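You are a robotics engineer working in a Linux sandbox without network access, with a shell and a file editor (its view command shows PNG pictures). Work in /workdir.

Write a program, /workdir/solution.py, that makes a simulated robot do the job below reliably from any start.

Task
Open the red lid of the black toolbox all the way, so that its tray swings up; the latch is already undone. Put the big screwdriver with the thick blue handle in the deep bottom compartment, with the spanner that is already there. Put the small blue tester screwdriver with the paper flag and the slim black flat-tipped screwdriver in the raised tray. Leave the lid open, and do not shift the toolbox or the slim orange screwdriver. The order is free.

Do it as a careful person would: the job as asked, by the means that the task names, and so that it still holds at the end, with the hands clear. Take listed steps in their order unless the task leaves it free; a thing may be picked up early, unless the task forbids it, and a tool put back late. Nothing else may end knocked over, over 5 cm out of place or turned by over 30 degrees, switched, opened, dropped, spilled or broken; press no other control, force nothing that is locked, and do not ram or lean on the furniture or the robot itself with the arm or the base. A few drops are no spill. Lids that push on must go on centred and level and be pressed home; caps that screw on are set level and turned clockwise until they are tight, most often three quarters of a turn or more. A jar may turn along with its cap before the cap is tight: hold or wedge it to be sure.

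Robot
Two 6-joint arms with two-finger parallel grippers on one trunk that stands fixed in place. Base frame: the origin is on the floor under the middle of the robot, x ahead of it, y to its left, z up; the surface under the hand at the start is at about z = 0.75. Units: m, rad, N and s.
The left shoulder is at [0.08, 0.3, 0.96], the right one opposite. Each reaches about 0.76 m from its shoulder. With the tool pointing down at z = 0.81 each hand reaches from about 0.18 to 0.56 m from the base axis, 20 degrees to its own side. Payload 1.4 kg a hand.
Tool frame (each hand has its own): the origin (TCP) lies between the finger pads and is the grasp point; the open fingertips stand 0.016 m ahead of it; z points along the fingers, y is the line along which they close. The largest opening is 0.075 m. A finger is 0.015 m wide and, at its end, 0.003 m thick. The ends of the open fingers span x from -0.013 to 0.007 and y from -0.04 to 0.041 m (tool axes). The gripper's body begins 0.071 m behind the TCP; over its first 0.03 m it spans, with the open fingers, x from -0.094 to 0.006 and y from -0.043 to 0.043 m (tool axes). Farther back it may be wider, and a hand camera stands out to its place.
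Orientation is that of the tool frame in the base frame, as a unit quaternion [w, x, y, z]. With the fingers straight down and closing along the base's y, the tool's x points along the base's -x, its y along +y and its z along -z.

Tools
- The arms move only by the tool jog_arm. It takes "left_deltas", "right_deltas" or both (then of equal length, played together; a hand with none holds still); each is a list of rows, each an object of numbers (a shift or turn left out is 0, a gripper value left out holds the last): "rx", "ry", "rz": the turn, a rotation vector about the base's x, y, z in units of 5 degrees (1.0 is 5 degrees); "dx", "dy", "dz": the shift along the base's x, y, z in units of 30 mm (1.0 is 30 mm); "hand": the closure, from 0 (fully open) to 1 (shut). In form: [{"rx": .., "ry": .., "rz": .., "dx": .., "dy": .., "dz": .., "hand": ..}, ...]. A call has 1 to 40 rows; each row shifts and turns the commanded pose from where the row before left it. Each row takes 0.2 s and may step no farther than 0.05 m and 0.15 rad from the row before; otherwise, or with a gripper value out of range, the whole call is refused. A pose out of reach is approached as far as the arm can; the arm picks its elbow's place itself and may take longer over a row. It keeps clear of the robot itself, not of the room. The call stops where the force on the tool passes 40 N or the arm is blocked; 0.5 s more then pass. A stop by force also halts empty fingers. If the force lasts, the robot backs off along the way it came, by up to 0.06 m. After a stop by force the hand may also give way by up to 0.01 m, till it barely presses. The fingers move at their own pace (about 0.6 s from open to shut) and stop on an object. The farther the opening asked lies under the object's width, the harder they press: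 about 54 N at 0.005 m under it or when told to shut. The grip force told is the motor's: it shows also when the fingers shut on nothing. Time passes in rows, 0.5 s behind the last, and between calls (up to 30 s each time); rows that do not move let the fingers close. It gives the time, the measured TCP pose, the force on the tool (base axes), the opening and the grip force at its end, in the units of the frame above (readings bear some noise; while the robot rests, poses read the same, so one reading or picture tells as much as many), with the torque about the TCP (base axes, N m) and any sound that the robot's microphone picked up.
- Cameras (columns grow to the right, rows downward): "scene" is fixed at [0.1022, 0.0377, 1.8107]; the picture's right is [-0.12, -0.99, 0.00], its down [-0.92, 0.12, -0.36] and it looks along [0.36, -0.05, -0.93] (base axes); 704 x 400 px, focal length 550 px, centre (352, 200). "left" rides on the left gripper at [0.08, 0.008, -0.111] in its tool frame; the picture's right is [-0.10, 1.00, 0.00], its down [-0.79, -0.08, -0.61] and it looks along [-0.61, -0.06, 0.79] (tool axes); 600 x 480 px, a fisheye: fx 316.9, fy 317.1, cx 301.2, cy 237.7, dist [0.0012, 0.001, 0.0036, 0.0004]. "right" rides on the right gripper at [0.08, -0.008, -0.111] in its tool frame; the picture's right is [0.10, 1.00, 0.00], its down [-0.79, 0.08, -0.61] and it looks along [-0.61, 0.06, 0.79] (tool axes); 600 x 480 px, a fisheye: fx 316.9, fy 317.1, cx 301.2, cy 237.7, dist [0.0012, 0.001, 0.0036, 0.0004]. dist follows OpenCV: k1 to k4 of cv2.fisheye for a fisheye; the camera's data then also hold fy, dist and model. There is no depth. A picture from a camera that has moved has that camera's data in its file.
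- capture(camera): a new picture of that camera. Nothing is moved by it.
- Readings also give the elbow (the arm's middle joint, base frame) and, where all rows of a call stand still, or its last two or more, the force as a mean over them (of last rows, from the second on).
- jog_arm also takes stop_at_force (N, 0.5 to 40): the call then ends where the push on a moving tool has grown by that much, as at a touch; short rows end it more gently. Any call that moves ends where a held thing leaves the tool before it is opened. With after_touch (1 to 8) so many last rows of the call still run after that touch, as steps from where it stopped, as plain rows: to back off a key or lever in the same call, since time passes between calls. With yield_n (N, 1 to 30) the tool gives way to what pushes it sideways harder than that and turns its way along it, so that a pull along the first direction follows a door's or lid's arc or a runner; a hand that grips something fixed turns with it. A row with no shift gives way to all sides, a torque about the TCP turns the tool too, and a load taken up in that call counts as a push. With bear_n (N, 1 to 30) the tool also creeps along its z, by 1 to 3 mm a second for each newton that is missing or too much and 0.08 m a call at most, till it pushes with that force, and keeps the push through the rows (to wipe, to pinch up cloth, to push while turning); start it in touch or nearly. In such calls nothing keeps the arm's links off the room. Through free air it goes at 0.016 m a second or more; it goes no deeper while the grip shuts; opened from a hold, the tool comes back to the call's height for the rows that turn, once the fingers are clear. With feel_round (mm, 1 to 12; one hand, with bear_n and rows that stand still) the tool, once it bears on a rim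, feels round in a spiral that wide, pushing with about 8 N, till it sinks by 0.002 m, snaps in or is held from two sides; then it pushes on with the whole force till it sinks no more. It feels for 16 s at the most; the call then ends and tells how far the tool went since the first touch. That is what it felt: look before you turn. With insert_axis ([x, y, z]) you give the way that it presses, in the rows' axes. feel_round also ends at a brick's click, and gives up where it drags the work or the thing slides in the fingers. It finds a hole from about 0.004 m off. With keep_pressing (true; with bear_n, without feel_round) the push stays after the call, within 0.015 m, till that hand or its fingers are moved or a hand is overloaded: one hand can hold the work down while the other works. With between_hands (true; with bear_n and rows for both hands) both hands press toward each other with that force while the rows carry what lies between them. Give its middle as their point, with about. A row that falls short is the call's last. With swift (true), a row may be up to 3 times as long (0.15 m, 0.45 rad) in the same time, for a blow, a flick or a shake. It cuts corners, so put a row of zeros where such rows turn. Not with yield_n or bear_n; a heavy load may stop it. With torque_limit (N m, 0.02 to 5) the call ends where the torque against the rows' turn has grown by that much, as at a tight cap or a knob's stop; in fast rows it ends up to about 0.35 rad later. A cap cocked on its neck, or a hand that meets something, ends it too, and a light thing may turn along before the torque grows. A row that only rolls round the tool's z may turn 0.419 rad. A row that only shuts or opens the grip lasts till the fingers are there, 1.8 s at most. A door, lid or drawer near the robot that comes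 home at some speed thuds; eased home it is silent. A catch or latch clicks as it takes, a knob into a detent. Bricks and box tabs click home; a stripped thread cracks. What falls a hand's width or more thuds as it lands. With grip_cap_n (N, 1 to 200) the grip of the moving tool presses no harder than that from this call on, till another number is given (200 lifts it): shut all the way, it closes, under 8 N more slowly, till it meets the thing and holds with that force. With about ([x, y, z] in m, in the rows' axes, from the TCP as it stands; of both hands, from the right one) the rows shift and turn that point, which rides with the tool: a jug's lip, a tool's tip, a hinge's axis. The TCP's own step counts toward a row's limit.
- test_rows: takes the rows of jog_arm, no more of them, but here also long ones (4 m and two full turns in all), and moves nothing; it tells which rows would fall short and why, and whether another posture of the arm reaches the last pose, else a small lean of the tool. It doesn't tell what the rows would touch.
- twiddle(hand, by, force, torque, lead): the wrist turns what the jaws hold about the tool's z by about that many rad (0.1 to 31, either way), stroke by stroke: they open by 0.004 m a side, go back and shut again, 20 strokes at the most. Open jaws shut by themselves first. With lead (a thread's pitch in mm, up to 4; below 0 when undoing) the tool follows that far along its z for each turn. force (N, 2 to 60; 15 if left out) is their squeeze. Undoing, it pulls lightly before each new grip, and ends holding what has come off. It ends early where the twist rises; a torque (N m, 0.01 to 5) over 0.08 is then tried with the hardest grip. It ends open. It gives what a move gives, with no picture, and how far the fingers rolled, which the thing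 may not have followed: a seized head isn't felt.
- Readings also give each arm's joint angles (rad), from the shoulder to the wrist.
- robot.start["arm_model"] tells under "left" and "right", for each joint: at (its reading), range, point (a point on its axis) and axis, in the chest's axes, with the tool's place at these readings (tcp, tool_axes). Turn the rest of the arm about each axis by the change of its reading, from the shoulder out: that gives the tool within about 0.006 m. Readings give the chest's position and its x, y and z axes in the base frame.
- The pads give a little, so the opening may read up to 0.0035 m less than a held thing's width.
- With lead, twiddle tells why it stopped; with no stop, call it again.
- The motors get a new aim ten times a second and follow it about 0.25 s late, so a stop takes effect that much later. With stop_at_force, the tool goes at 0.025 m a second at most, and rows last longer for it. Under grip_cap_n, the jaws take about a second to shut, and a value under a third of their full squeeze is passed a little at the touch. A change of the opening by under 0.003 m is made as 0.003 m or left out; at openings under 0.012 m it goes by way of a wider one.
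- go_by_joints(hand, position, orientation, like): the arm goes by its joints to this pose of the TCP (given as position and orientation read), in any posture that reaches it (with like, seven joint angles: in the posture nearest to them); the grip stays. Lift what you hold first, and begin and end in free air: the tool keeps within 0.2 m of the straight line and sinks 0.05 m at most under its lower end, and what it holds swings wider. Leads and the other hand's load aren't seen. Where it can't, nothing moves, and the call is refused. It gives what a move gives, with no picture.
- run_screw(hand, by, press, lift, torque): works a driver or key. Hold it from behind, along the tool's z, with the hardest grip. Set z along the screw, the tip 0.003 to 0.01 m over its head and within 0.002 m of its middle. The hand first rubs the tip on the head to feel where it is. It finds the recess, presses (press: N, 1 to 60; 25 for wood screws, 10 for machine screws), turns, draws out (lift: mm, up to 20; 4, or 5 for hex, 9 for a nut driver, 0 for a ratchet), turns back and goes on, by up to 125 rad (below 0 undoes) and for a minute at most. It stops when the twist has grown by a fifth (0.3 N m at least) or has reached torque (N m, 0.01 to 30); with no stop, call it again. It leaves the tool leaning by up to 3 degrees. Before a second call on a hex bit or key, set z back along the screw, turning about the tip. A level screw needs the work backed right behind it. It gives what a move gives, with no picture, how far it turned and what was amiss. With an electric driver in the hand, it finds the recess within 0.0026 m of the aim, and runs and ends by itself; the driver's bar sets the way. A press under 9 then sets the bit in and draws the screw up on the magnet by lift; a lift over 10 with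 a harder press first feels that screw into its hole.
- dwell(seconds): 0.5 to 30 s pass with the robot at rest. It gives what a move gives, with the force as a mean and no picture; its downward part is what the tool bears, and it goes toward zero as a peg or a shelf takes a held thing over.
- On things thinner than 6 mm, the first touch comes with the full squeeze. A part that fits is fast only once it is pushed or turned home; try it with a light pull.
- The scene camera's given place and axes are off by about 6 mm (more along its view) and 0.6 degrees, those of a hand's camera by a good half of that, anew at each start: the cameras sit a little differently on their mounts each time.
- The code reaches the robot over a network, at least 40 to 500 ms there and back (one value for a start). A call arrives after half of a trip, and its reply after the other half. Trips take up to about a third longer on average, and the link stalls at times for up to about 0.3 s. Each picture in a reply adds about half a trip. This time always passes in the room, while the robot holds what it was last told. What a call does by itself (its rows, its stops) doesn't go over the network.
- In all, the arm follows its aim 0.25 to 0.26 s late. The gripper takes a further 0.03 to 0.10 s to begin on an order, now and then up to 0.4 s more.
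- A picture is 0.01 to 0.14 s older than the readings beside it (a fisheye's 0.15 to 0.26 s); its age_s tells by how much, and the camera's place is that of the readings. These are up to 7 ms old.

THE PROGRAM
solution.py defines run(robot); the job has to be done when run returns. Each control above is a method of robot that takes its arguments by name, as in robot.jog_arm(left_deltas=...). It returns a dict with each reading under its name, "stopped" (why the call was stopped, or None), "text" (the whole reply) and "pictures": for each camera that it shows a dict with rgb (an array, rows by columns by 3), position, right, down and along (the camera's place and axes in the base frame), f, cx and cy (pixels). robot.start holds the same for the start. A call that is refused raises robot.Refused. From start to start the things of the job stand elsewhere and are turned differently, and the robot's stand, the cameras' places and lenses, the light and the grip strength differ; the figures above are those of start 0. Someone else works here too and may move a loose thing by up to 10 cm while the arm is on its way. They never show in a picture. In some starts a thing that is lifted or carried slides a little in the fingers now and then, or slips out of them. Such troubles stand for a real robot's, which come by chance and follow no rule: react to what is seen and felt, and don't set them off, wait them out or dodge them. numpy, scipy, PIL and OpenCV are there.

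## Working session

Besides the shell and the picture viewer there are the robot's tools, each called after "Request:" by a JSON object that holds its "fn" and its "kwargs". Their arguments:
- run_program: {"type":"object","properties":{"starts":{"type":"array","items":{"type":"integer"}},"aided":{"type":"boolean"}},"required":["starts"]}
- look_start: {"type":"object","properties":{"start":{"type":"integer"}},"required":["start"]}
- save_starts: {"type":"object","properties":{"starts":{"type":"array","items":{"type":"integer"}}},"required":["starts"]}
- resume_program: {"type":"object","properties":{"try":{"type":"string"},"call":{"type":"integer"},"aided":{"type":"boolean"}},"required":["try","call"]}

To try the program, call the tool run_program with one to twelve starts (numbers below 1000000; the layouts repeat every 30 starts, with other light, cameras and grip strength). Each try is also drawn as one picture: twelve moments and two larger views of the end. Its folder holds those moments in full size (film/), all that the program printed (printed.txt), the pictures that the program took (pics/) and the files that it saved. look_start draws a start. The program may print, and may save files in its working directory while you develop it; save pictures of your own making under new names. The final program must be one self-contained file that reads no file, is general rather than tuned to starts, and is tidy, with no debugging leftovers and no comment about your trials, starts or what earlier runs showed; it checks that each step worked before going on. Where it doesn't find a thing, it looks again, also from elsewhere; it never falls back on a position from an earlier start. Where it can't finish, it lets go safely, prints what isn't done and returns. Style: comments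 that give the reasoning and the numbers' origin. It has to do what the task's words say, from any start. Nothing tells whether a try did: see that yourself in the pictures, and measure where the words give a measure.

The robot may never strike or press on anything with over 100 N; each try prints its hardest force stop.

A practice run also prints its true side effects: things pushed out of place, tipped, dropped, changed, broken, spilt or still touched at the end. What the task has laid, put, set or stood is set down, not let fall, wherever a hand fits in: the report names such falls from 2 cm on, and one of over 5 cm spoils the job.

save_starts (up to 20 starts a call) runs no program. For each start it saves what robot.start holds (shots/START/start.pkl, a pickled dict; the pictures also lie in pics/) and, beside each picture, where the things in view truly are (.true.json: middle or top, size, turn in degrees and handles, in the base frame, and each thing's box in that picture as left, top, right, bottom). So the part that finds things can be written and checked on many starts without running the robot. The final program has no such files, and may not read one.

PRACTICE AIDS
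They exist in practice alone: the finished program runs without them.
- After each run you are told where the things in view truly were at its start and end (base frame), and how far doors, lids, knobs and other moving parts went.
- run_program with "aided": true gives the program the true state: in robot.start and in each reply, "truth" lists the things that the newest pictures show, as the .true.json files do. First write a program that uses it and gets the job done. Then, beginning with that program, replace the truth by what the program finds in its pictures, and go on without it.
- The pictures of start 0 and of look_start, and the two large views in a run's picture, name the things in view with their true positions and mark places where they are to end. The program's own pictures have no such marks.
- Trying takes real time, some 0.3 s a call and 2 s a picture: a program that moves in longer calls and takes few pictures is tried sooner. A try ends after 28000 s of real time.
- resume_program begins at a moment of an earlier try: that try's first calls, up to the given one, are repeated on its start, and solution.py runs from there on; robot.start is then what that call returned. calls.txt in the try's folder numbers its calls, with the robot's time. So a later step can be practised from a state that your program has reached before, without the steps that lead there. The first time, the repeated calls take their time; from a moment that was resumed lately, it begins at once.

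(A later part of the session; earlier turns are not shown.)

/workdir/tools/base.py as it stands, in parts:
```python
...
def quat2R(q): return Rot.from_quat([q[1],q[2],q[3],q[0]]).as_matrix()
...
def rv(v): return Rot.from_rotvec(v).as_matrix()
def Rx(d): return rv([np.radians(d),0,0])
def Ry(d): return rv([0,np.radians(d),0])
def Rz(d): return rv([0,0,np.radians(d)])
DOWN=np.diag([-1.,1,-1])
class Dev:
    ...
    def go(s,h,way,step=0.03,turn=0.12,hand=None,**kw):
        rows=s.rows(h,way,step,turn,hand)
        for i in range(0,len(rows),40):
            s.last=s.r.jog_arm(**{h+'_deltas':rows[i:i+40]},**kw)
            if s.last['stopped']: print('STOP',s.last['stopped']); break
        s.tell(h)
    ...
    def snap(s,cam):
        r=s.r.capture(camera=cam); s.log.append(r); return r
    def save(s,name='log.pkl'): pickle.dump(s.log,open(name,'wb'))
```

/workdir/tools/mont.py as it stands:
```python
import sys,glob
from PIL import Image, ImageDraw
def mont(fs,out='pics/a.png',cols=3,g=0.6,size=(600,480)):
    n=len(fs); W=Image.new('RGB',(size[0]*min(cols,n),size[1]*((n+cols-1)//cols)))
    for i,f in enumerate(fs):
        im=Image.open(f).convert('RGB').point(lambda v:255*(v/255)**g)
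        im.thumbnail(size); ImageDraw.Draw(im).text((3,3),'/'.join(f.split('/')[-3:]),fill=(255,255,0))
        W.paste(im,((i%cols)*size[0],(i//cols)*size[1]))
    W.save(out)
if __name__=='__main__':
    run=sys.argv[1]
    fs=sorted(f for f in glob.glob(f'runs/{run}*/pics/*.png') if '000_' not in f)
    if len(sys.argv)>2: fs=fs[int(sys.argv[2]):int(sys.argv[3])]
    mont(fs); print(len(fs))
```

View /workdir/pics/a.png

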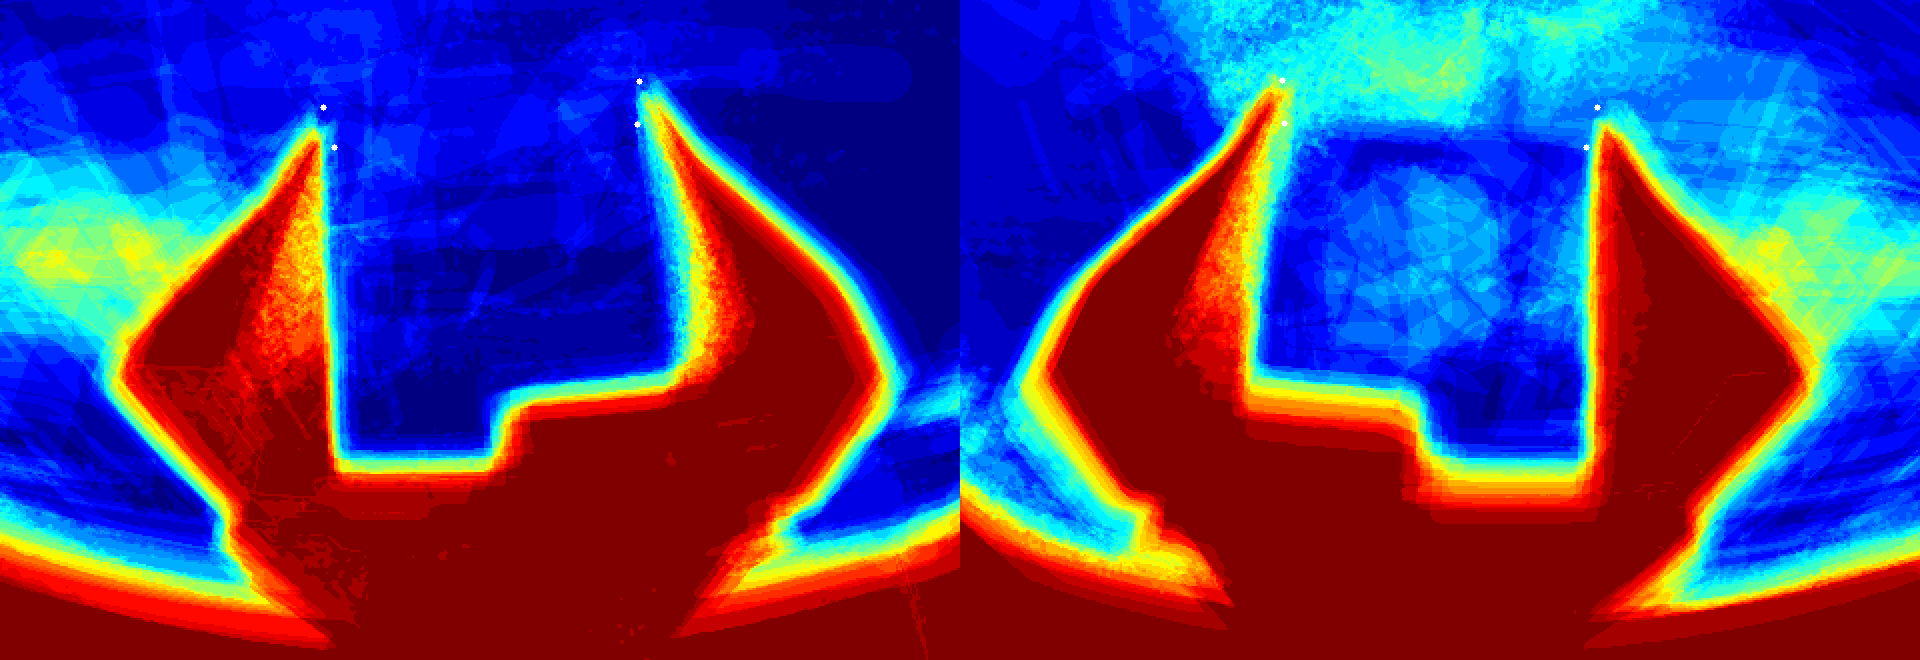

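View /workdir/pics/b.png

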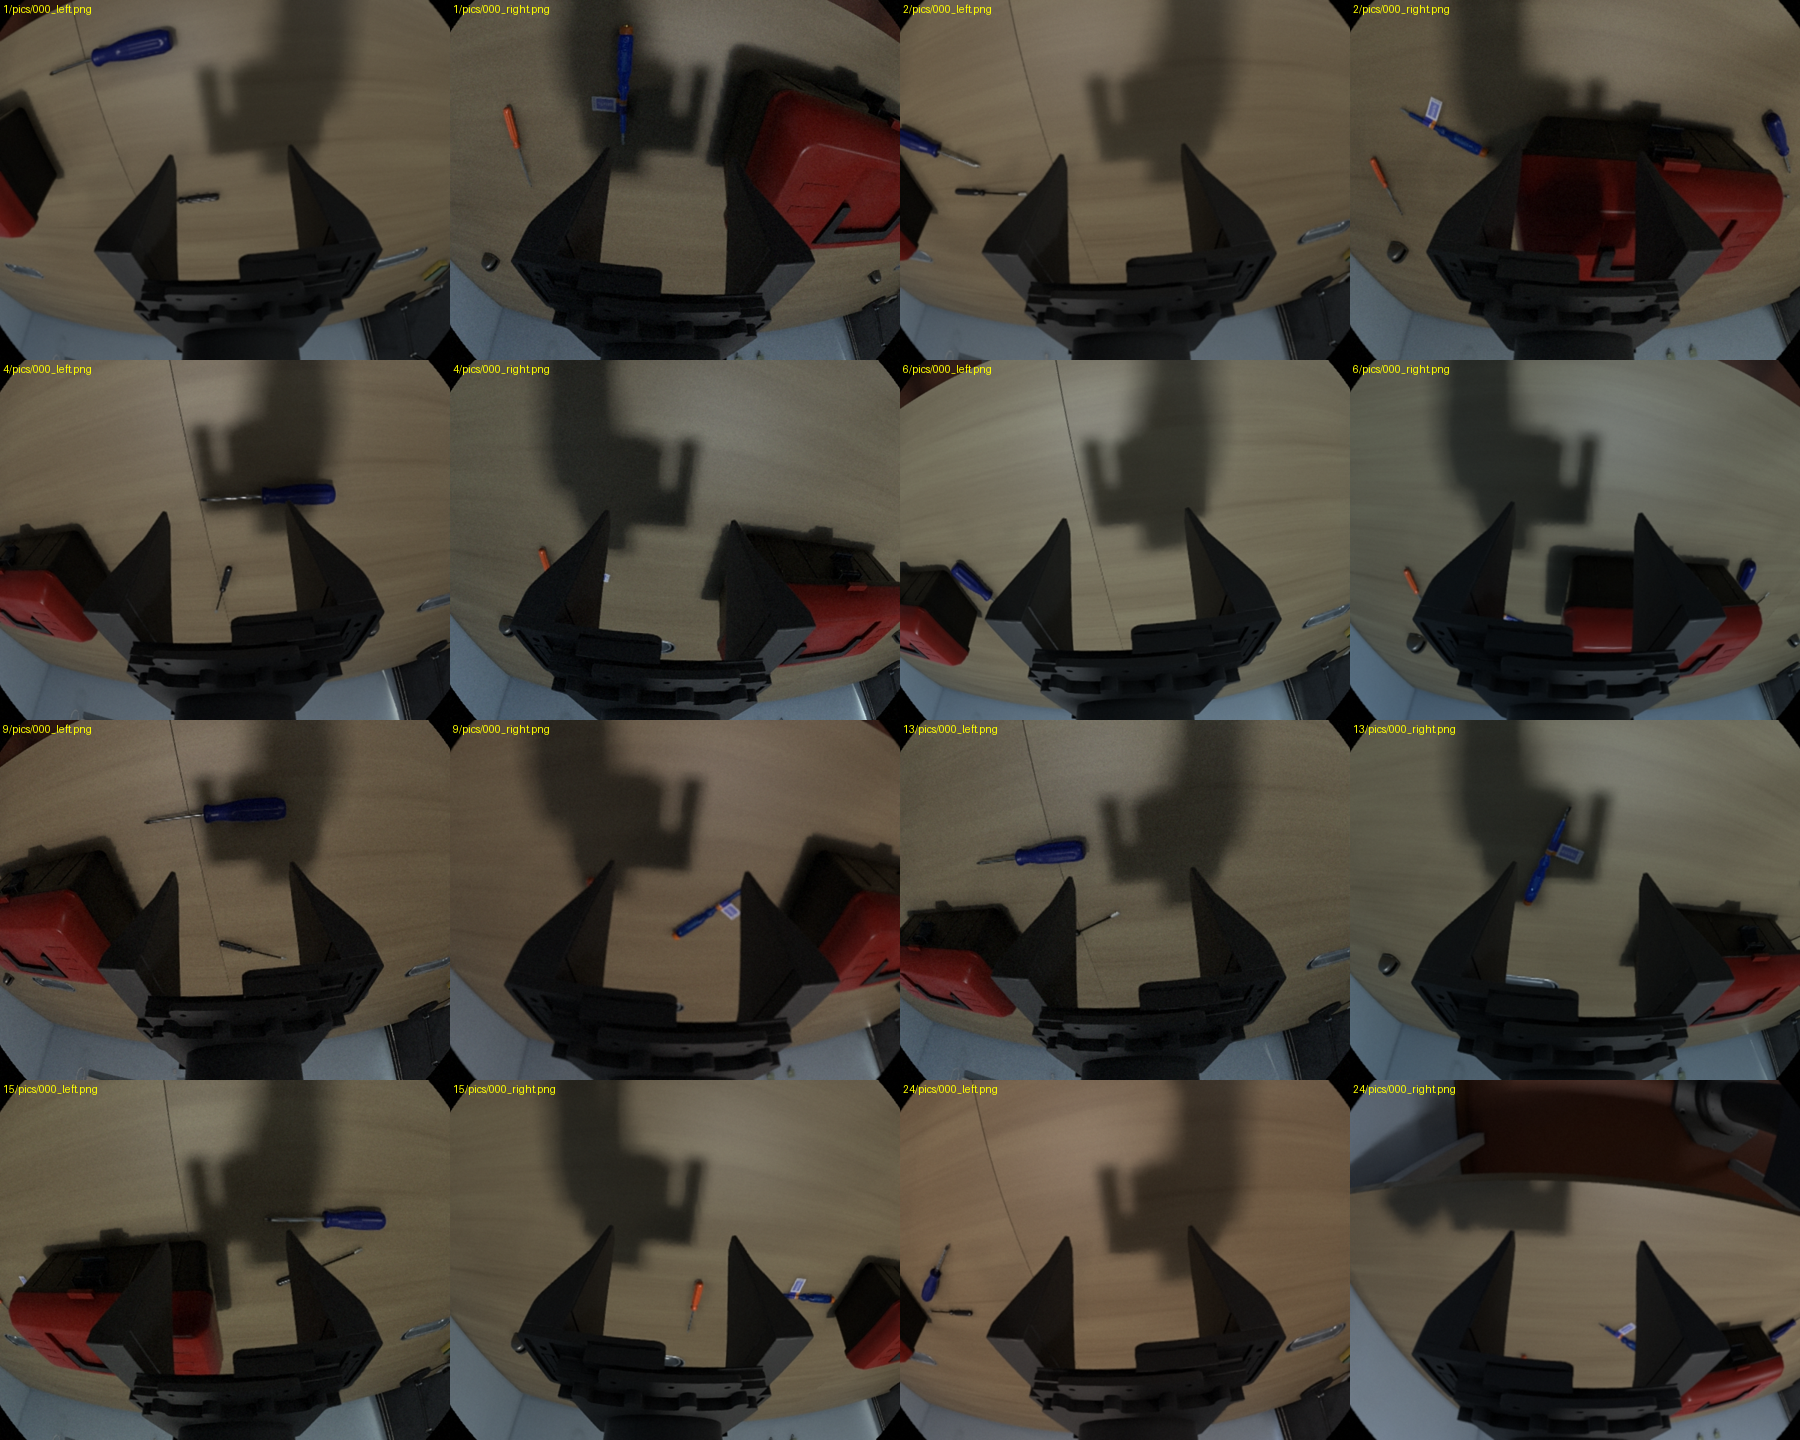

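```bash
cd /workdir; cat > tools/e3.py <<'E'
def run(robot):
    d=Dev(robot)
    T={t['name']:t for t in robot.start['truth']}
    b=np.array(T['toolbox']['centre']); b[2]=0
    def O(yaw,tilt,roll=0): return Rz(yaw)@Ry(-tilt)@DOWN@Rz(roll)
    for h,s in (('right',1),('left',-1)):
        p,R=d.cmd[h]
        d.go(h,[(p+[0,0,0.08],R)])
        for (x,y,z,yaw,tilt,roll) in [(-0.1,-0.15,0.97,30,20,0),(-0.03,0,0.97,0,10,0),(0.03,0,0.96,0,30,0),(0.0,-0.05,0.96,0,0,-80),(0.0,-0.05,0.96,0,10,70),(-0.1,0,0.97,0,45,0),(-0.12,0,0.90,0,45,0),(-0.11,0,0.86,0,45,0),(-0.15,0,0.90,0,70,0),(-0.16,-0.12,0.92,35,60,0),(-0.04,-0.22,0.93,70,45,0),(-0.02,-0.22,0.88,70,45,0),(-0.08,-0.25,0.9,0,0,0)]:
            d.go(h,[(b+[x,y*s,z],O(yaw*s,tilt,roll*s))])
            r=d.snap(h); r['state']=d.last
        d.go(h,[(p+[0,0,0.08],R),(p+[-0.1,-0.1*s,0.08],R)])
    d.snap('scene')
    d.save()
E
cat tools/base.py tools/e3.py > solution.py
```

```text
(no output)
```

Request:
{"fn": "run_program", "kwargs": {"starts": [0,12,39], "aided": true}}

```text
start 0: the program ran to its end; ended at 76 s after 57 calls; force stops 1, the hardest at 40 N; side effects: toolbox lid was not taken as far as it goes; picture: runs/006_start0/film.png
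truly, at the start (base frame, m): toolbox lid middle [0.539, -0.033, 0.871], turned to -0.0 degrees (shut 0.0, open 120.0); big cross-head screwdriver middle [0.484, 0.204, 0.76], turned -2.0 degrees; mains tester screwdriver middle [0.473, -0.285, 0.756], turned -125.0 degrees; toolbox tray inside top [0.546, -0.058, 0.834], turned -90.0 degrees; slim flat screwdriver middle [0.571, 0.314, 0.755], turned 85.0 degrees; tester flag label middle [0.446, -0.289, 0.754], turned to 4.0 degrees (shut 0.0, open 170.0); slim cross-head screwdriver middle [0.608, -0.433, 0.755], turned 0.0 degrees; toolbox latch middle [0.462, -0.033, 0.81], turned to 160.0 degrees (shut 0.0, open 160.0); toolbox handle middle [0.568, -0.033, 0.88], turned to -0.0 degrees (shut 0.0, open 90.0); toolbox middle [0.536, -0.033, 0.797], turned -90.0 degrees
truly, at the end (base frame, m): toolbox lid middle [0.543, -0.034, 0.871], turned to -0.0 degrees (shut 0.0, open 120.0); big cross-head screwdriver middle [0.484, 0.204, 0.76], turned -2.0 degrees; mains tester screwdriver middle [0.473, -0.285, 0.756], turned -125.0 degrees; toolbox tray inside top [0.549, -0.059, 0.834], turned -91.0 degrees; slim flat screwdriver middle [0.571, 0.314, 0.755], turned 85.0 degrees; tester flag label middle [0.446, -0.289, 0.754], turned to 4.0 degrees (shut 0.0, open 170.0); slim cross-head screwdriver middle [0.608, -0.433, 0.755], turned 0.0 degrees; toolbox latch middle [0.466, -0.032, 0.81], turned to 160.0 degrees (shut 0.0, open 160.0)
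truly, parts that move: toolbox lid turns from 0 (shut) to 120 (open) degrees: -0 at the start, -0 to -0 on the way, -0 at the end; tester flag label turns from 0 (shut) to 170 (open) degrees: 4 at the start, 4 to 4 on the way, 4 at the end; toolbox latch turns from 0 (shut) to 160 (open) degrees: 160 at the start, 160 to 160 on the way, 160 at the end; toolbox handle turns from 0 (shut) to 90 (open) degrees: -0 at the start, -0 to -0 on the way, -0 at the end
 1.374, 1.025, 1.546, -0.061] []
left t 44.1 cmd [ 0.506 -0.033  0.97 ] err mm [-5.4 54.5 12.1] deg [ -5.2184 -12.7258 -14.3243] F [-6.5, 5.3, -4.2] w 0.0749 [0.559, 0.983, 0.0, 0.361, 1.393, 1.632, 0.298] []
left t 46.0 cmd [ 0.566 -0.033  0.96 ] err mm [-32.7  70.4 -11.9] deg [  3.8283  -3.1276 -13.8433] F [10.3, -5.7, 3.1] w 0.0749 [0.557, 0.784, 0.0, 0.915, 0.913, 1.798, 0.234] []
left t 48.9 cmd [0.536 0.017 0.96 ] err mm [10.2 32.  16.8] deg [-19.5374 -18.7682  17.9345] F [-6.6, 2.7, -2.2] w 0.0749 [0.499, 1.026, 0.0, 0.323, 1.325, 1.503, -0.562] []
STOP stopped in row 11 (left hand): the force on the tool passed its limit at 40 N (the readings are from after the stop); the commanded pose is now the measured one
left t 52.6 cmd [0.536 0.017 0.96 ] err mm [  4.   35.5 -25.8] deg [ 19.7147 -12.6393 -66.2293] F [-3.7, 0.9, -3.9] w 0.0749 [0.497, 1.04, 0.0, 0.452, 1.272, 1.758, 0.476] []
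left t 56.3 cmd [ 0.436 -0.033  0.97 ] err mm [  5.6  33.7 -11. ] deg [ 40.9117 -12.1928 -55.4147] F [4.0, -2.7, 0.2] w 0.0749 [0.846, 0.318, 0.0, 1.801, 0.208, 1.965, -0.627] []
left t 58.2 cmd [ 0.416 -0.033  0.9  ] err mm [ 3.  35.5 -6.1] deg [ 40.841  -12.7368 -55.8173] F [0.4, -0.2, 2.0] w 0.0749 [0.887, 0.365, 0.0, 2.026, -0.061, 1.988, -0.606] []
left t 60.0 cmd [ 0.426 -0.033  0.86 ] err mm [ 3.5 31.5  2.3] deg [ 40.8876 -14.0519 -55.0343] F [-1.7, 0.4, 4.0] w 0.0749 [0.876, 0.468, 0.0, 2.044, -0.209, 1.99, -0.616] []
left t 62.2 cmd [ 0.386 -0.033  0.9  ] err mm [ 2.9 33.2 -7.1] deg [ 60.1963 -12.5639 -33.0296] F [0.8, -0.9, 2.7] w 0.0749 [1.054, 0.468, 0.0, 2.358, -0.892, 2.323, -0.855] []
left t 64.7 cmd [0.376 0.087 0.92 ] err mm [  4.6  36.  -11.5] deg [ 37.3706 -41.1925 -42.9344] F [3.1, -1.7, -2.9] w 0.0749 [0.426, -0.113, 0.0, 2.782, -0.621, 1.154, -1.279] []
left t 66.8 cmd [0.496 0.187 0.93 ] err mm [-46.7  -5.9 -14.4] deg [  5.4756 -46.9189 -40.2733] F [-4.7, -1.6, -1.5] w 0.0749 [0.035, 0.168, 0.0, 2.169, 0.342, 0.677, -2.046] []
left t 68.5 cmd [0.516 0.187 0.88 ] err mm [-49.1  -6.  -13.4] deg [  5.4717 -46.5149 -40.2578] F [-2.5, -0.6, 1.1] w 0.0749 [0.035, 0.344, 0.0, 2.171, 0.173, 0.677, -2.046] []
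left t 72.3 cmd [0.456 0.217 0.9  ] err mm [-46.   -5.6 -13.2] deg [  3.7344 -11.6852 -60.9556] F [-6.9, 1.8, -1.1] w 0.0749 [0.34, 0.326, 0.0, 1.815, 0.798, 1.595, -0.731] []
left t 75.7 cmd [0.2994 0.4025 0.9649] err mm [-44.2  -3.5 -13.6] deg [  4.7118 -10.4399 -61.3192] F [3.2, 0.7, 1.7] w 0.0749 [-0.34, -0.354, 0.0, 2.227, 1.087, 1.48, -1.405] []

start 12: the program ran to its end; ended at 65 s after 57 calls; force stops 1, the hardest at 40 N; side effects: toolbox lid was not taken as far as it goes; picture: runs/006_start12/film.png
truly, at the start (base frame, m): toolbox lid middle [0.539, 0.011, 0.871], turned to -0.0 degrees (shut 0.0, open 120.0); big cross-head screwdriver middle [0.502, 0.29, 0.76], turned -114.0 degrees; mains tester screwdriver middle [0.519, -0.256, 0.756], turned -109.0 degrees; toolbox tray inside top [0.546, -0.014, 0.834], turned -90.0 degrees; slim flat screwdriver middle [0.619, 0.257, 0.755], turned 76.0 degrees; tester flag label middle [0.494, -0.267, 0.754], turned to 4.0 degrees (shut 0.0, open 170.0); slim cross-head screwdriver middle [0.608, -0.389, 0.755], turned 0.0 degrees; toolbox latch middle [0.462, 0.011, 0.81], turned to 160.0 degrees (shut 0.0, open 160.0); toolbox handle middle [0.568, 0.011, 0.88], turned to -0.0 degrees (shut 0.0, open 90.0); toolbox middle [0.536, 0.011, 0.797], turned -90.0 degrees; right cable port cover middle [0.8, -0.399, 0.738], turned -90.0 degrees
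truly, at the end (base frame, m): toolbox lid middle [0.551, 0.012, 0.871], turned to -0.0 degrees (shut 0.0, open 120.0); big cross-head screwdriver middle [0.502, 0.29, 0.76], turned -114.0 degrees; mains tester screwdriver middle [0.519, -0.256, 0.756], turned -109.0 degrees; toolbox tray inside top [0.558, -0.013, 0.834], turned -89.0 degrees; slim flat screwdriver middle [0.619, 0.257, 0.755], turned 76.0 degrees; tester flag label middle [0.494, -0.267, 0.754], turned to 4.0 degrees (shut 0.0, open 170.0); slim cross-head screwdriver middle [0.608, -0.389, 0.755], turned 0.0 degrees
truly, parts that move: toolbox lid turns from 0 (shut) to 120 (open) degrees: -0 at the start, -0 to -0 on the way, -0 at the end; tester flag label turns from 0 (shut) to 170 (open) degrees: 4 at the start, 4 to 4 on the way, 4 at the end; toolbox latch turns from 0 (shut) to 160 (open) degrees: 160 at the start, 160 to 160 on the way, 160 at the end; toolbox handle turns from 0 (shut) to 90 (open) degrees: -0 at the start, -0 to 21.3 on the way, 21.2 at the end
075 [0.005, 0.431, 0.0, 1.388, 1.335, 1.578, -0.005] []
left t 34.9 cmd [0.436 0.161 0.97 ] err mm [-0.1  1.3 -3.3] deg [0.2551 0.4036 0.4929] F [-1.8, 1.1, -1.8] w 0.075 [0.346, 0.349, 0.0, 1.463, 0.995, 1.515, -0.161] []
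left t 36.8 cmd [0.506 0.011 0.97 ] err mm [-26.1  53.2  -4.2] deg [ -1.0737  -3.2564 -10.12  ] F [-0.1, 1.2, -0.7] w 0.075 [0.504, 0.96, 0.0, 0.45, 1.506, 1.632, 0.321] []
left t 38.4 cmd [0.566 0.011 0.96 ] err mm [-25.3  52.8  -7.1] deg [ 2.4946 -2.7531 -9.3098] F [10.6, -6.6, 3.3] w 0.075 [0.503, 0.752, 0.0, 0.948, 0.911, 1.789, 0.267] []
left t 41.0 cmd [0.536 0.061 0.96 ] err mm [-13.7  30.3   2.1] deg [-12.7416 -11.2224  22.9714] F [-6.6, 2.6, -0.9] w 0.075 [0.45, 1.033, 0.0, 0.33, 1.487, 1.513, -0.534] []
left t 44.6 cmd [0.536 0.061 0.96 ] err mm [-8.9 26.8 -7.1] deg [ 17.4401  -6.083  -41.7582] F [1.0, -0.6, -0.4] w 0.075 [0.442, 1.045, 0.0, 0.344, 1.496, 1.817, 0.867] []
left t 47.9 cmd [0.436 0.011 0.97 ] err mm [-14.8  31.3  -7.3] deg [ 30.6966 -10.403  -31.7045] F [3.7, -4.5, 0.4] w 0.075 [0.846, 0.211, 0.0, 1.922, 0.215, 2.159, -0.211] []
left t 49.4 cmd [0.416 0.011 0.9  ] err mm [-14.   32.    0.5] deg [ 30.3124 -11.1918 -31.9988] F [0.5, -1.1, 2.8] w 0.075 [0.885, 0.264, 0.0, 2.133, -0.051, 2.18, -0.187] []
left t 50.8 cmd [0.426 0.011 0.86 ] err mm [-15.1  30.5   2.3] deg [ 30.0708 -11.62   -31.4382] F [-0.9, -0.4, 2.4] w 0.075 [0.871, 0.38, 0.0, 2.166, -0.213, 2.176, -0.194] []
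left t 52.5 cmd [0.386 0.011 0.9  ] err mm [-13.9  30.8  -1.3] deg [ 40.197  -11.0731 -16.03  ] F [0.4, -1.0, 2.7] w 0.075 [1.061, 0.391, 0.0, 2.487, -0.993, 2.519, -0.476] []
left t 54.7 cmd [0.376 0.131 0.92 ] err mm [-14.2  30.6  -2.3] deg [ 24.1595 -30.8459 -22.4794] F [0.4, -2.5, -2.3] w 0.075 [0.372, -0.318, 0.0, 2.918, -0.665, 1.264, -0.843] []
left t 56.9 cmd [0.496 0.231 0.93 ] err mm [-25.9  24.4  -2.3] deg [  0.4423 -33.4293 -28.5038] F [-4.1, -2.6, -0.4] w 0.075 [-0.171, 0.316, 0.0, 1.861, 0.771, 0.609, -2.051] []
left t 58.2 cmd [0.516 0.231 0.88 ] err mm [-24.   25.4   1.5] deg [  0.5443 -33.9548 -28.6384] F [-1.3, 0.3, 1.8] w 0.075 [-0.164, 0.457, 0.0, 1.862, 0.607, 0.609, -2.04] []
left t 61.6 cmd [0.456 0.261 0.9  ] err mm [-25.   24.2  -2.6] deg [  1.7619 -11.8636 -42.4034] F [-5.3, 0.7, -1.0] w 0.075 [0.099, 0.361, 0.0, 1.717, 0.86, 1.546, -0.641] []
left t 64.5 cmd [0.2976 0.3998 0.9647] err mm [-21.6  25.   -4.2] deg [  2.243  -11.1665 -42.2317] F [3.5, -0.1, 1.5] w 0.075 [-0.435, -0.178, 0.0, 2.054, 1.1, 1.463, -1.175] []

start 39: the program ran to its end; ended at 62 s after 57 calls; force stops 0; side effects: toolbox lid was not taken as far as it goes; picture: runs/006_start39/film.png
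truly, at the start (base frame, m): toolbox lid middle [0.484, 0.0, 0.871], turned to -0.0 degrees (shut 0.0, open 120.0); big cross-head screwdriver middle [0.395, 0.276, 0.76], turned -90.0 degrees; mains tester screwdriver middle [0.53, -0.246, 0.756], turned 138.0 degrees; toolbox tray inside top [0.491, -0.025, 0.834], turned -90.0 degrees; slim flat screwdriver middle [0.654, 0.312, 0.755], turned 61.0 degrees; tester flag label middle [0.529, -0.219, 0.754], turned to 4.0 degrees (shut 0.0, open 170.0); slim cross-head screwdriver middle [0.553, -0.4, 0.755], turned 0.0 degrees; toolbox latch middle [0.407, 0.0, 0.81], turned to 160.0 degrees (shut 0.0, open 160.0); toolbox handle middle [0.513, 0.0, 0.88], turned to -0.0 degrees (shut 0.0, open 90.0); toolbox middle [0.481, 0.0, 0.797], turned -90.0 degrees
truly, at the end (base frame, m): toolbox lid middle [0.484, 0.0, 0.871], turned to -0.0 degrees (shut 0.0, open 120.0); big cross-head screwdriver middle [0.395, 0.276, 0.76], turned -90.0 degrees; mains tester screwdriver middle [0.53, -0.246, 0.756], turned 138.0 degrees; toolbox tray inside top [0.491, -0.025, 0.834], turned -90.0 degrees; slim flat screwdriver middle [0.654, 0.312, 0.755], turned 61.0 degrees; slim cross-head screwdriver middle [0.553, -0.4, 0.755], turned 0.0 degrees; tester flag label middle [0.529, -0.219, 0.754], turned to 4.0 degrees (shut 0.0, open 170.0)
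truly, parts that move: toolbox lid turns from 0 (shut) to 120 (open) degrees: -0 at the start, -0 to -0 on the way, -0 at the end; tester flag label turns from 0 (shut) to 170 (open) degrees: 4 at the start, 4 to 4 on the way, 4 at the end; toolbox latch turns from 0 (shut) to 160 (open) degrees: 160 at the start, 160 to 160 on the way, 160 at the end; toolbox handle turns from 0 (shut) to 90 (open) degrees: -0 at the start, -0 to -0 on the way, -0 at the end; toolbox tray turns from 0 (shut) to 120 (open) degrees: -0 at the start, -0 to -0 on the way, -0 at the end
-7.5] deg [0.0052 1.0311 0.0041] F [-1.9, -1.2, -2.7] w 0.0749 [0.003, 0.438, 0.0, 1.354, 1.382, 1.58, -0.007] []
left t 33.8 cmd [0.381 0.15  0.97 ] err mm [-0.3 -0.5 -1.2] deg [-0.0427  0.6003  0.4301] F [0.9, 1.6, -0.7] w 0.0749 [0.433, 0.166, 0.0, 1.686, 0.949, 1.539, -0.077] []
left t 35.7 cmd [0.451 0.    0.97 ] err mm [-13.   25.2  -6.3] deg [-0.0372 -0.3367 -4.8362] F [6.5, -4.4, 3.1] w 0.0749 [0.614, 0.937, 0.0, 0.499, 1.55, 1.662, 0.524] []
left t 37.1 cmd [0.511 0.    0.96 ] err mm [-13.5  24.1 -11.7] deg [ 1.3491 -0.4094 -4.1491] F [-6.2, 5.5, -5.1] w 0.0749 [0.616, 0.728, 0.0, 0.991, 0.969, 1.855, 0.473] []
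left t 39.8 cmd [0.481 0.05  0.96 ] err mm [ -7.    9.4 -14.7] deg [-6.2733 -5.8634 19.2775] F [8.2, -5.1, 1.2] w 0.0749 [0.565, 1.04, 0.0, 0.382, 1.571, 1.559, -0.494] []
left t 44.6 cmd [0.481 0.05  0.96 ] err mm [-5.9  9.4 -9.2] deg [8.879  1.7072 6.632 ] F [4.1, -2.8, 0.3] w 0.0749 [0.513, 0.829, 0.0, 0.752, 1.527, 1.785, 1.833] []
left t 47.8 cmd [0.381 0.    0.97 ] err mm [-5.4  9.2 -6.6] deg [-0.5768 -7.9658  7.0921] F [3.7, -5.7, 1.6] w 0.0749 [0.962, 0.236, 0.0, 1.798, 0.543, 2.347, 0.859] []
left t 49.0 cmd [0.361 0.    0.9  ] err mm [-5.3  9.1 -0.9] deg [-0.9573 -8.4795  6.8116] F [0.2, -0.1, 2.8] w 0.0749 [1.009, 0.279, 0.0, 2.014, 0.305, 2.372, 0.906] []
left t 50.1 cmd [0.371 0.    0.86 ] err mm [-4.3  6.5  3. ] deg [-1.3884 -9.093   7.2504] F [-1.2, 0.5, 3.8] w 0.0749 [0.99, 0.375, 0.0, 2.056, 0.143, 2.372, 0.887] []
left t 51.6 cmd [0.331 0.    0.9  ] err mm [-4.5  8.  -4.7] deg [-3.4807 -8.4393  5.9718] F [1.3, -3.1, -0.8] w 0.0749 [1.213, 0.316, 0.0, 2.368, -0.456, 2.801, 0.698] []
left t 53.5 cmd [0.321 0.12  0.92 ] err mm [-3.4  6.2 -1.3] deg [-7.6246 -6.1358  6.8753] F [1.8, -2.4, -1.6] w 0.0749 [0.641, -0.475, 0.0, 2.922, -0.513, 1.686, 0.106] []
left t 55.4 cmd [0.441 0.22  0.93 ] err mm [-7.6 10.1 -3.6] deg [-8.0666 -2.3156  6.9774] F [-5.5, -3.8, -1.1] w 0.0749 [-0.082, 0.157, 0.0, 2.032, 0.499, 0.728, -0.969] []
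left t 56.5 cmd [0.461 0.22  0.88 ] err mm [-2.9 10.3  1.8] deg [-8.0091 -3.0911  6.5979] F [0.8, 1.3, 2.6] w 0.0749 [-0.077, 0.312, 0.0, 2.037, 0.321, 0.728, -0.967] []
left t 59.6 cmd [0.401 0.25  0.9  ] err mm [-7.2 10.6 -2.4] deg [ 4.2477 -8.9546  5.1661] F [-4.8, 2.1, -1.4] w 0.0749 [0.14, 0.318, 0.0, 1.772, 0.913, 1.672, 0.223] []
left t 61.9 cmd [0.2936 0.3996 0.9724] err mm [-6.1 10.2 -4.2] deg [ 4.7076 -8.7626  5.5474] F [4.0, 0.5, 1.0] w 0.0749 [-0.372, -0.061, 0.0, 1.92, 1.124, 1.613, -0.288] []
```

```bash
cd /workdir; cat > tools/kin.py <<'E'
import numpy as np
from base import *
L1,L2,L3,BEND=0.264,0.2522,0.074,0.2402
WRIST=np.array([-0.0443,0,-0.167])
LO=np.array([-2.583,-1.536,0.035,-1.536,0.035,-2.059]); HI=np.array([3.019,2.059,3.054,1.536,3.107,2.059])
def fk(h,q):
    s=1 if h=='right' else -1
    if len(q)==7: q=[q[0],q[1]]+list(q[3:])
    a,b,c=q[1],q[1]+q[2]-BEND,q[1]+q[2]+q[3]
    Z=rv([0,0,s*q[0]])
    W=np.array([0.06,-0.3*s,0.96])+Z@[0.02+L1*np.sin(a)+L2*np.sin(b)+L3*np.sin(c),0,L1*np.cos(a)+L2*np.cos(b)+L3*np.cos(c)]
    R=Z@rv([0,c-np.pi,0])@rv([-s*(q[4]-np.pi/2),0,0])@rv([0,0,-s*q[5]])@DOWN
    return W-R@WRIST,R
def ik(h,p,R):
    s=1 if h=='right' else -1
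    W=np.asarray(p)+R@WRIST-[0.06,-0.3*s,0.96]
    yaw=np.arctan2(W[1],W[0])
    M=rv([0,0,-yaw])@R@DOWN
    # M = Ry(c-pi) Rx(e) Rz(g)
    e=-np.arcsin(np.clip(M[1,2],-1,1)); c=np.pi+np.arctan2(M[0,2],M[2,2]); g=np.arctan2(M[1,0],M[1,1])
    x=np.hypot(W[0],W[1])-0.02-L3*np.sin(c); z=W[2]-L3*np.cos(c)
    d=np.hypot(x,z)
    ce=(d*d-L1*L1-L2*L2)/(2*L1*L2)
    el=np.arccos(np.clip(ce,-1,1))
    a=np.arctan2(x,z)-np.arctan2(L2*np.sin(el),L1+L2*np.cos(el))
    q=np.array([s*yaw,a,el+BEND,c-a-el-BEND,np.pi/2-s*e,-s*g])
    return q,L1+L2-d
def margin(h,p,R):
    q,slack=ik(h,p,R)
    return min((q-LO).min(),(HI-q).min()),slack
E
cat > /tmp/a.py <<'E'
import pickle,sys
sys.path.insert(0,'tools')
from kin import *
L=pickle.load(open('runs/006_start39/log.pkl','rb'))
for r in L[:-1]:
    h=list(r['pictures'])[0]; S=r['state']
    p,R=fk(h,S[h+'_joint angles'])
    print(h,(p-S[h+'_position'])*1e3,np.degrees(Rot.from_matrix(R@quat2R(S[h+'_orientation']).T).as_rotvec()).round(2),(ik(h,S[h+'_position'],quat2R(S[h+'_orientation']))[0]-np.delete(S[h+'_joint angles'],2)).round(3),round(ik(h,S[h+'_position'],quat2R(S[h+'_orientation']))[1],3))
E
python3 /tmp/a.py; grep -h -v '^left t\|^right t' runs/006_start*/printed.txt; head -14 runs/006_start0/printed.txt
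```

```text
right [-0.3385  0.0673 -0.8119] [-0.    0.06  0.08] [-0.     0.    -0.003  0.002  0.001  0.001] 0.126
right [-0.3745  0.1533 -0.8376] [ 0.02 -0.01 -0.11] [-0.001  0.009 -0.02   0.012 -0.    -0.003] 0.004
right [ 0.4223 -0.5708 -0.7394] [-0.07 -0.05 -0.07] [ 0.001  0.    -0.003  0.003 -0.001  0.   ] 0.035
right [ 0.1481 -0.2762 -0.3458] [-0.   -0.11 -0.06] [ 0.     0.014 -0.028  0.016 -0.001 -0.001] 0.001
right [-0.48    0.4513 -1.3484] [0.03 0.07 0.11] [-0.001  0.002 -0.01   0.007  0.001  0.001] 0.016
right [ 0.6447 -0.0764 -0.4497] [ 0.08  0.04 -0.06] [ 0.002 -0.001 -0.     0.002  0.002 -0.   ] 0.149
right [ 0.4925  0.4225 -0.4666] [0.07 0.01 0.1 ] [ 0.001 -0.001 -0.001  0.005  0.002  0.003] 0.188
right [-0.0507  0.2067 -0.7228] [-0.03  0.09  0.08] [ 0.    -0.002  0.     0.001  0.002  0.001] 0.199
right [ 0.7639 -0.0441 -0.2032] [0.07 0.05 0.06] [ 0.003 -0.001 -0.001  0.005  0.004  0.003] 0.265
right [ 0.8837  0.0377 -0.0991] [ 0.04 -0.02 -0.08] [ 0.002 -0.006  0.001  0.005  0.001 -0.   ] 0.397
right [ 0.0022  0.4585 -0.7738] [ 0.   -0.03  0.01] [-0.001 -0.    -0.003  0.006 -0.    -0.002] 0.193
right [-0.1785  0.6363 -0.9031] [0.03 0.16 0.  ] [-0.002 -0.002 -0.     0.002 -0.    -0.002] 0.194
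right [ 0.3306  0.2431 -0.1983] [ 0.03 -0.06  0.03] [-0.    -0.    -0.     0.002  0.     0.   ] 0.144
left [ 0.2782  0.029  -0.7004] [ 0.04 -0.13 -0.01] [-0.     0.001 -0.004  0.005 -0.002  0.   ] 0.128
left [-0.202   0.0971 -0.3252] [0.05 0.01 0.09] [-0.     0.003 -0.007  0.003 -0.001 -0.002] 0.004
left [-0.0768 -0.1099 -1.0288] [0.06 0.02 0.12] [-0.001 -0.001 -0.002  0.002 -0.002 -0.002] 0.036
left [ 0.0505  0.654  -0.3607] [ 0.05 -0.03 -0.04] [ 0.001  0.013 -0.027  0.014 -0.001  0.002] 0.001
left [-0.0339 -0.4494 -0.6968] [-0.07  0.09 -0.02] [-0.    -0.002  0.     0.001  0.002  0.   ] 0.017
left [ 0.4553  0.1595 -1.0195] [ 0.   -0.01  0.06] [ 0.001 -0.002 -0.002  0.004 -0.     0.   ] 0.148
left [ 0.5436 -0.1298 -0.5718] [-0.14 -0.04  0.04] [ 0.001 -0.001 -0.002  0.006  0.001  0.   ] 0.19
left [ 0.6817  0.19   -0.1062] [ 0.   -0.07  0.07] [ 0.001 -0.001  0.     0.002 -0.001  0.001] 0.198
left [ 0.6808 -0.2928 -0.1738] [ 0.02  0.06 -0.07] [ 0.002 -0.001  0.001  0.004  0.003  0.004] 0.266
left [ 0.56   -0.6713 -0.3258] [-0.1  -0.03 -0.03] [-0.    -0.008  0.     0.009  0.001 -0.001] 0.398
left [-0.2154 -0.1372 -0.6176] [ 0.06  0.01 -0.08] [-0.001 -0.001 -0.001  0.    -0.001  0.002] 0.193
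left [ 0.1344 -0.2758 -0.3685] [-0.01 -0.14  0.02] [-0.001  0.    -0.004  0.007 -0.    -0.002] 0.194
left [-0.5728 -0.3635 -1.0833] [ 0.01  0.1  -0.02] [-0.001 -0.001 -0.003  0.002 -0.    -0.001] 0.143
STOP stopped in row 11 (left hand): the force on the tool passed its limit at 40 N (the readings are from after the stop); the commanded pose is now the measured one
STOP stopped in row 11 (right hand): the force on the tool passed its limit at 40 N (the readings are from after the stop); the commanded pose is now the measured one
right t 1.3 cmd [ 0.3971 -0.303   0.9637] err mm [-0.8 -0.5 -4.6] deg [-0.      0.9167 -0.0037] F [4.7, 0.1, -0.8] w 0.0749 [-0.007, 0.438, 0.0, 1.375, 1.344, 1.578, -0.005] []
right t 3.3 cmd [ 0.436 -0.183  0.97 ] err mm [ 0.6 -1.2 -2.3] deg [-0.251   0.542  -0.7348] F [1.6, 0.1, -0.7] w 0.0749 [0.29, 0.325, 0.0, 1.489, 0.997, 1.497, -0.208] []
right t 5.7 cmd [ 0.506 -0.033  0.97 ] err mm [-21.6 -46.    1.7] deg [ 1.2874 -3.3589  8.9813] F [-8.0, -5.4, -3.1] w 0.0749 [0.471, 0.946, 0.0, 0.452, 1.517, 1.627, 0.309] []
right t 7.9 cmd [ 0.566 -0.033  0.96 ] err mm [-20.9 -44.6  -6.1] deg [-2.3158 -2.139   8.6428] F [2.4, 1.4, 0.9] w 0.0749 [0.473, 0.749, 0.0, 0.946, 0.922, 1.775, 0.257] []
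right t 10.9 cmd [ 0.536 -0.083  0.96 ] err mm [ -9.7 -21.6   1.6] deg [ 12.4375 -11.2138 -25.4458] F [-2.9, -0.7, 0.5] w 0.0749 [0.422, 1.061, 0.0, 0.276, 1.52, 1.517, -0.52] []
right t 14.8 cmd [ 0.536 -0.083  0.96 ] err mm [-10.8 -22.7  -5.7] deg [-17.6956  -4.5627  47.7471] F [2.9, 2.1, 0.0] w 0.0749 [0.412, 1.028, 0.0, 0.368, 1.501, 1.794, 0.738] []
right t 18.7 cmd [ 0.436 -0.033  0.97 ] err mm [ -8.8 -24.9  -3.6] deg [-33.9862  -9.9506  35.6436] F [4.1, 5.2, 0.5] w 0.0749 [0.808, 0.182, 0.0, 1.944, 0.213, 2.114, -0.326] []
right t 20.7 cmd [ 0.416 -0.033  0.9  ] err mm [ -9.3 -23.6   3. ] deg [-33.8126 -10.7428  35.8435] F [0.2, -0.2, 2.5] w 0.0749 [0.853, 0.237, 0.0, 2.159, -0.054, 2.142, -0.3] []
right t 22.5 cmd [ 0.426 -0.033  0.86 ] err mm [-10.3 -22.1   5.6] deg [-33.6238 -11.0684  35.398 ] F [-2.1, -0.2, 1.9] w 0.0749 [0.838, 0.354, 0.0, 2.192, -0.216, 2.136, -0.307] []
right t 24.6 cmd [ 0.386 -0.033  0.9  ] err mm [ -9.  -23.2   3.2] deg [-45.1523 -10.6017  17.8948] F [1.4, 0.3, 2.1] w 0.0749 [1.028, 0.351, 0.0, 2.52, -0.981, 2.477, -0.569] []
right t 27.3 cmd [ 0.376 -0.153  0.92 ] err mm [-10.9 -24.2  -2.4] deg [-28.4312 -32.7676  25.6757] F [2.3, 2.2, -3.9] w 0.0749 [0.295, -0.337, 0.0, 2.915, -0.611, 1.187, -0.977] []
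right t 29.6 cmd [ 0.496 -0.253  0.93 ] err mm [-36.3  -3.9  -2.3] deg [ -2.5892 -37.6362  28.4736] F [-5.2, 4.0, -1.6] w 0.0749 [-0.18, 0.229, 0.0, 1.995, 0.641, 0.611, -2.053] []
right t 31.4 cmd [ 0.516 -0.253  0.88 ] err mm [-32.7  -6.1  -0.3] deg [ -2.6185 -38.1767  28.4185] F [-3.8, 0.0, 2.1] w 0.0749 [-0.175, 0.391, 0.0, 1.997, 0.459, 0.611, -2.04] []
right t 35.1 cmd [ 0.456 -0.283  0.9  ] err mm [-35.1  -4.4  -1.2] deg [ -5.4268 -11.0895  45.8915] F [-7.2, -2.0, -1.7] w 0.0749 [0.129, 0.316, 0.0, 1.778, 0.841, 1.609, -0.679] []
```

```bash
cd /workdir; python3 tools/mont.py 006_start39 0 15; python3 - <<'E'
import sys,glob
sys.path.insert(0,'tools')
from mont import mont
fs=sorted(f for f in glob.glob('runs/006_start39/pics/*.png') if '000_' not in f)
mont(fs[:12],cols=4,size=(500,400))
E
```

```text
15
```

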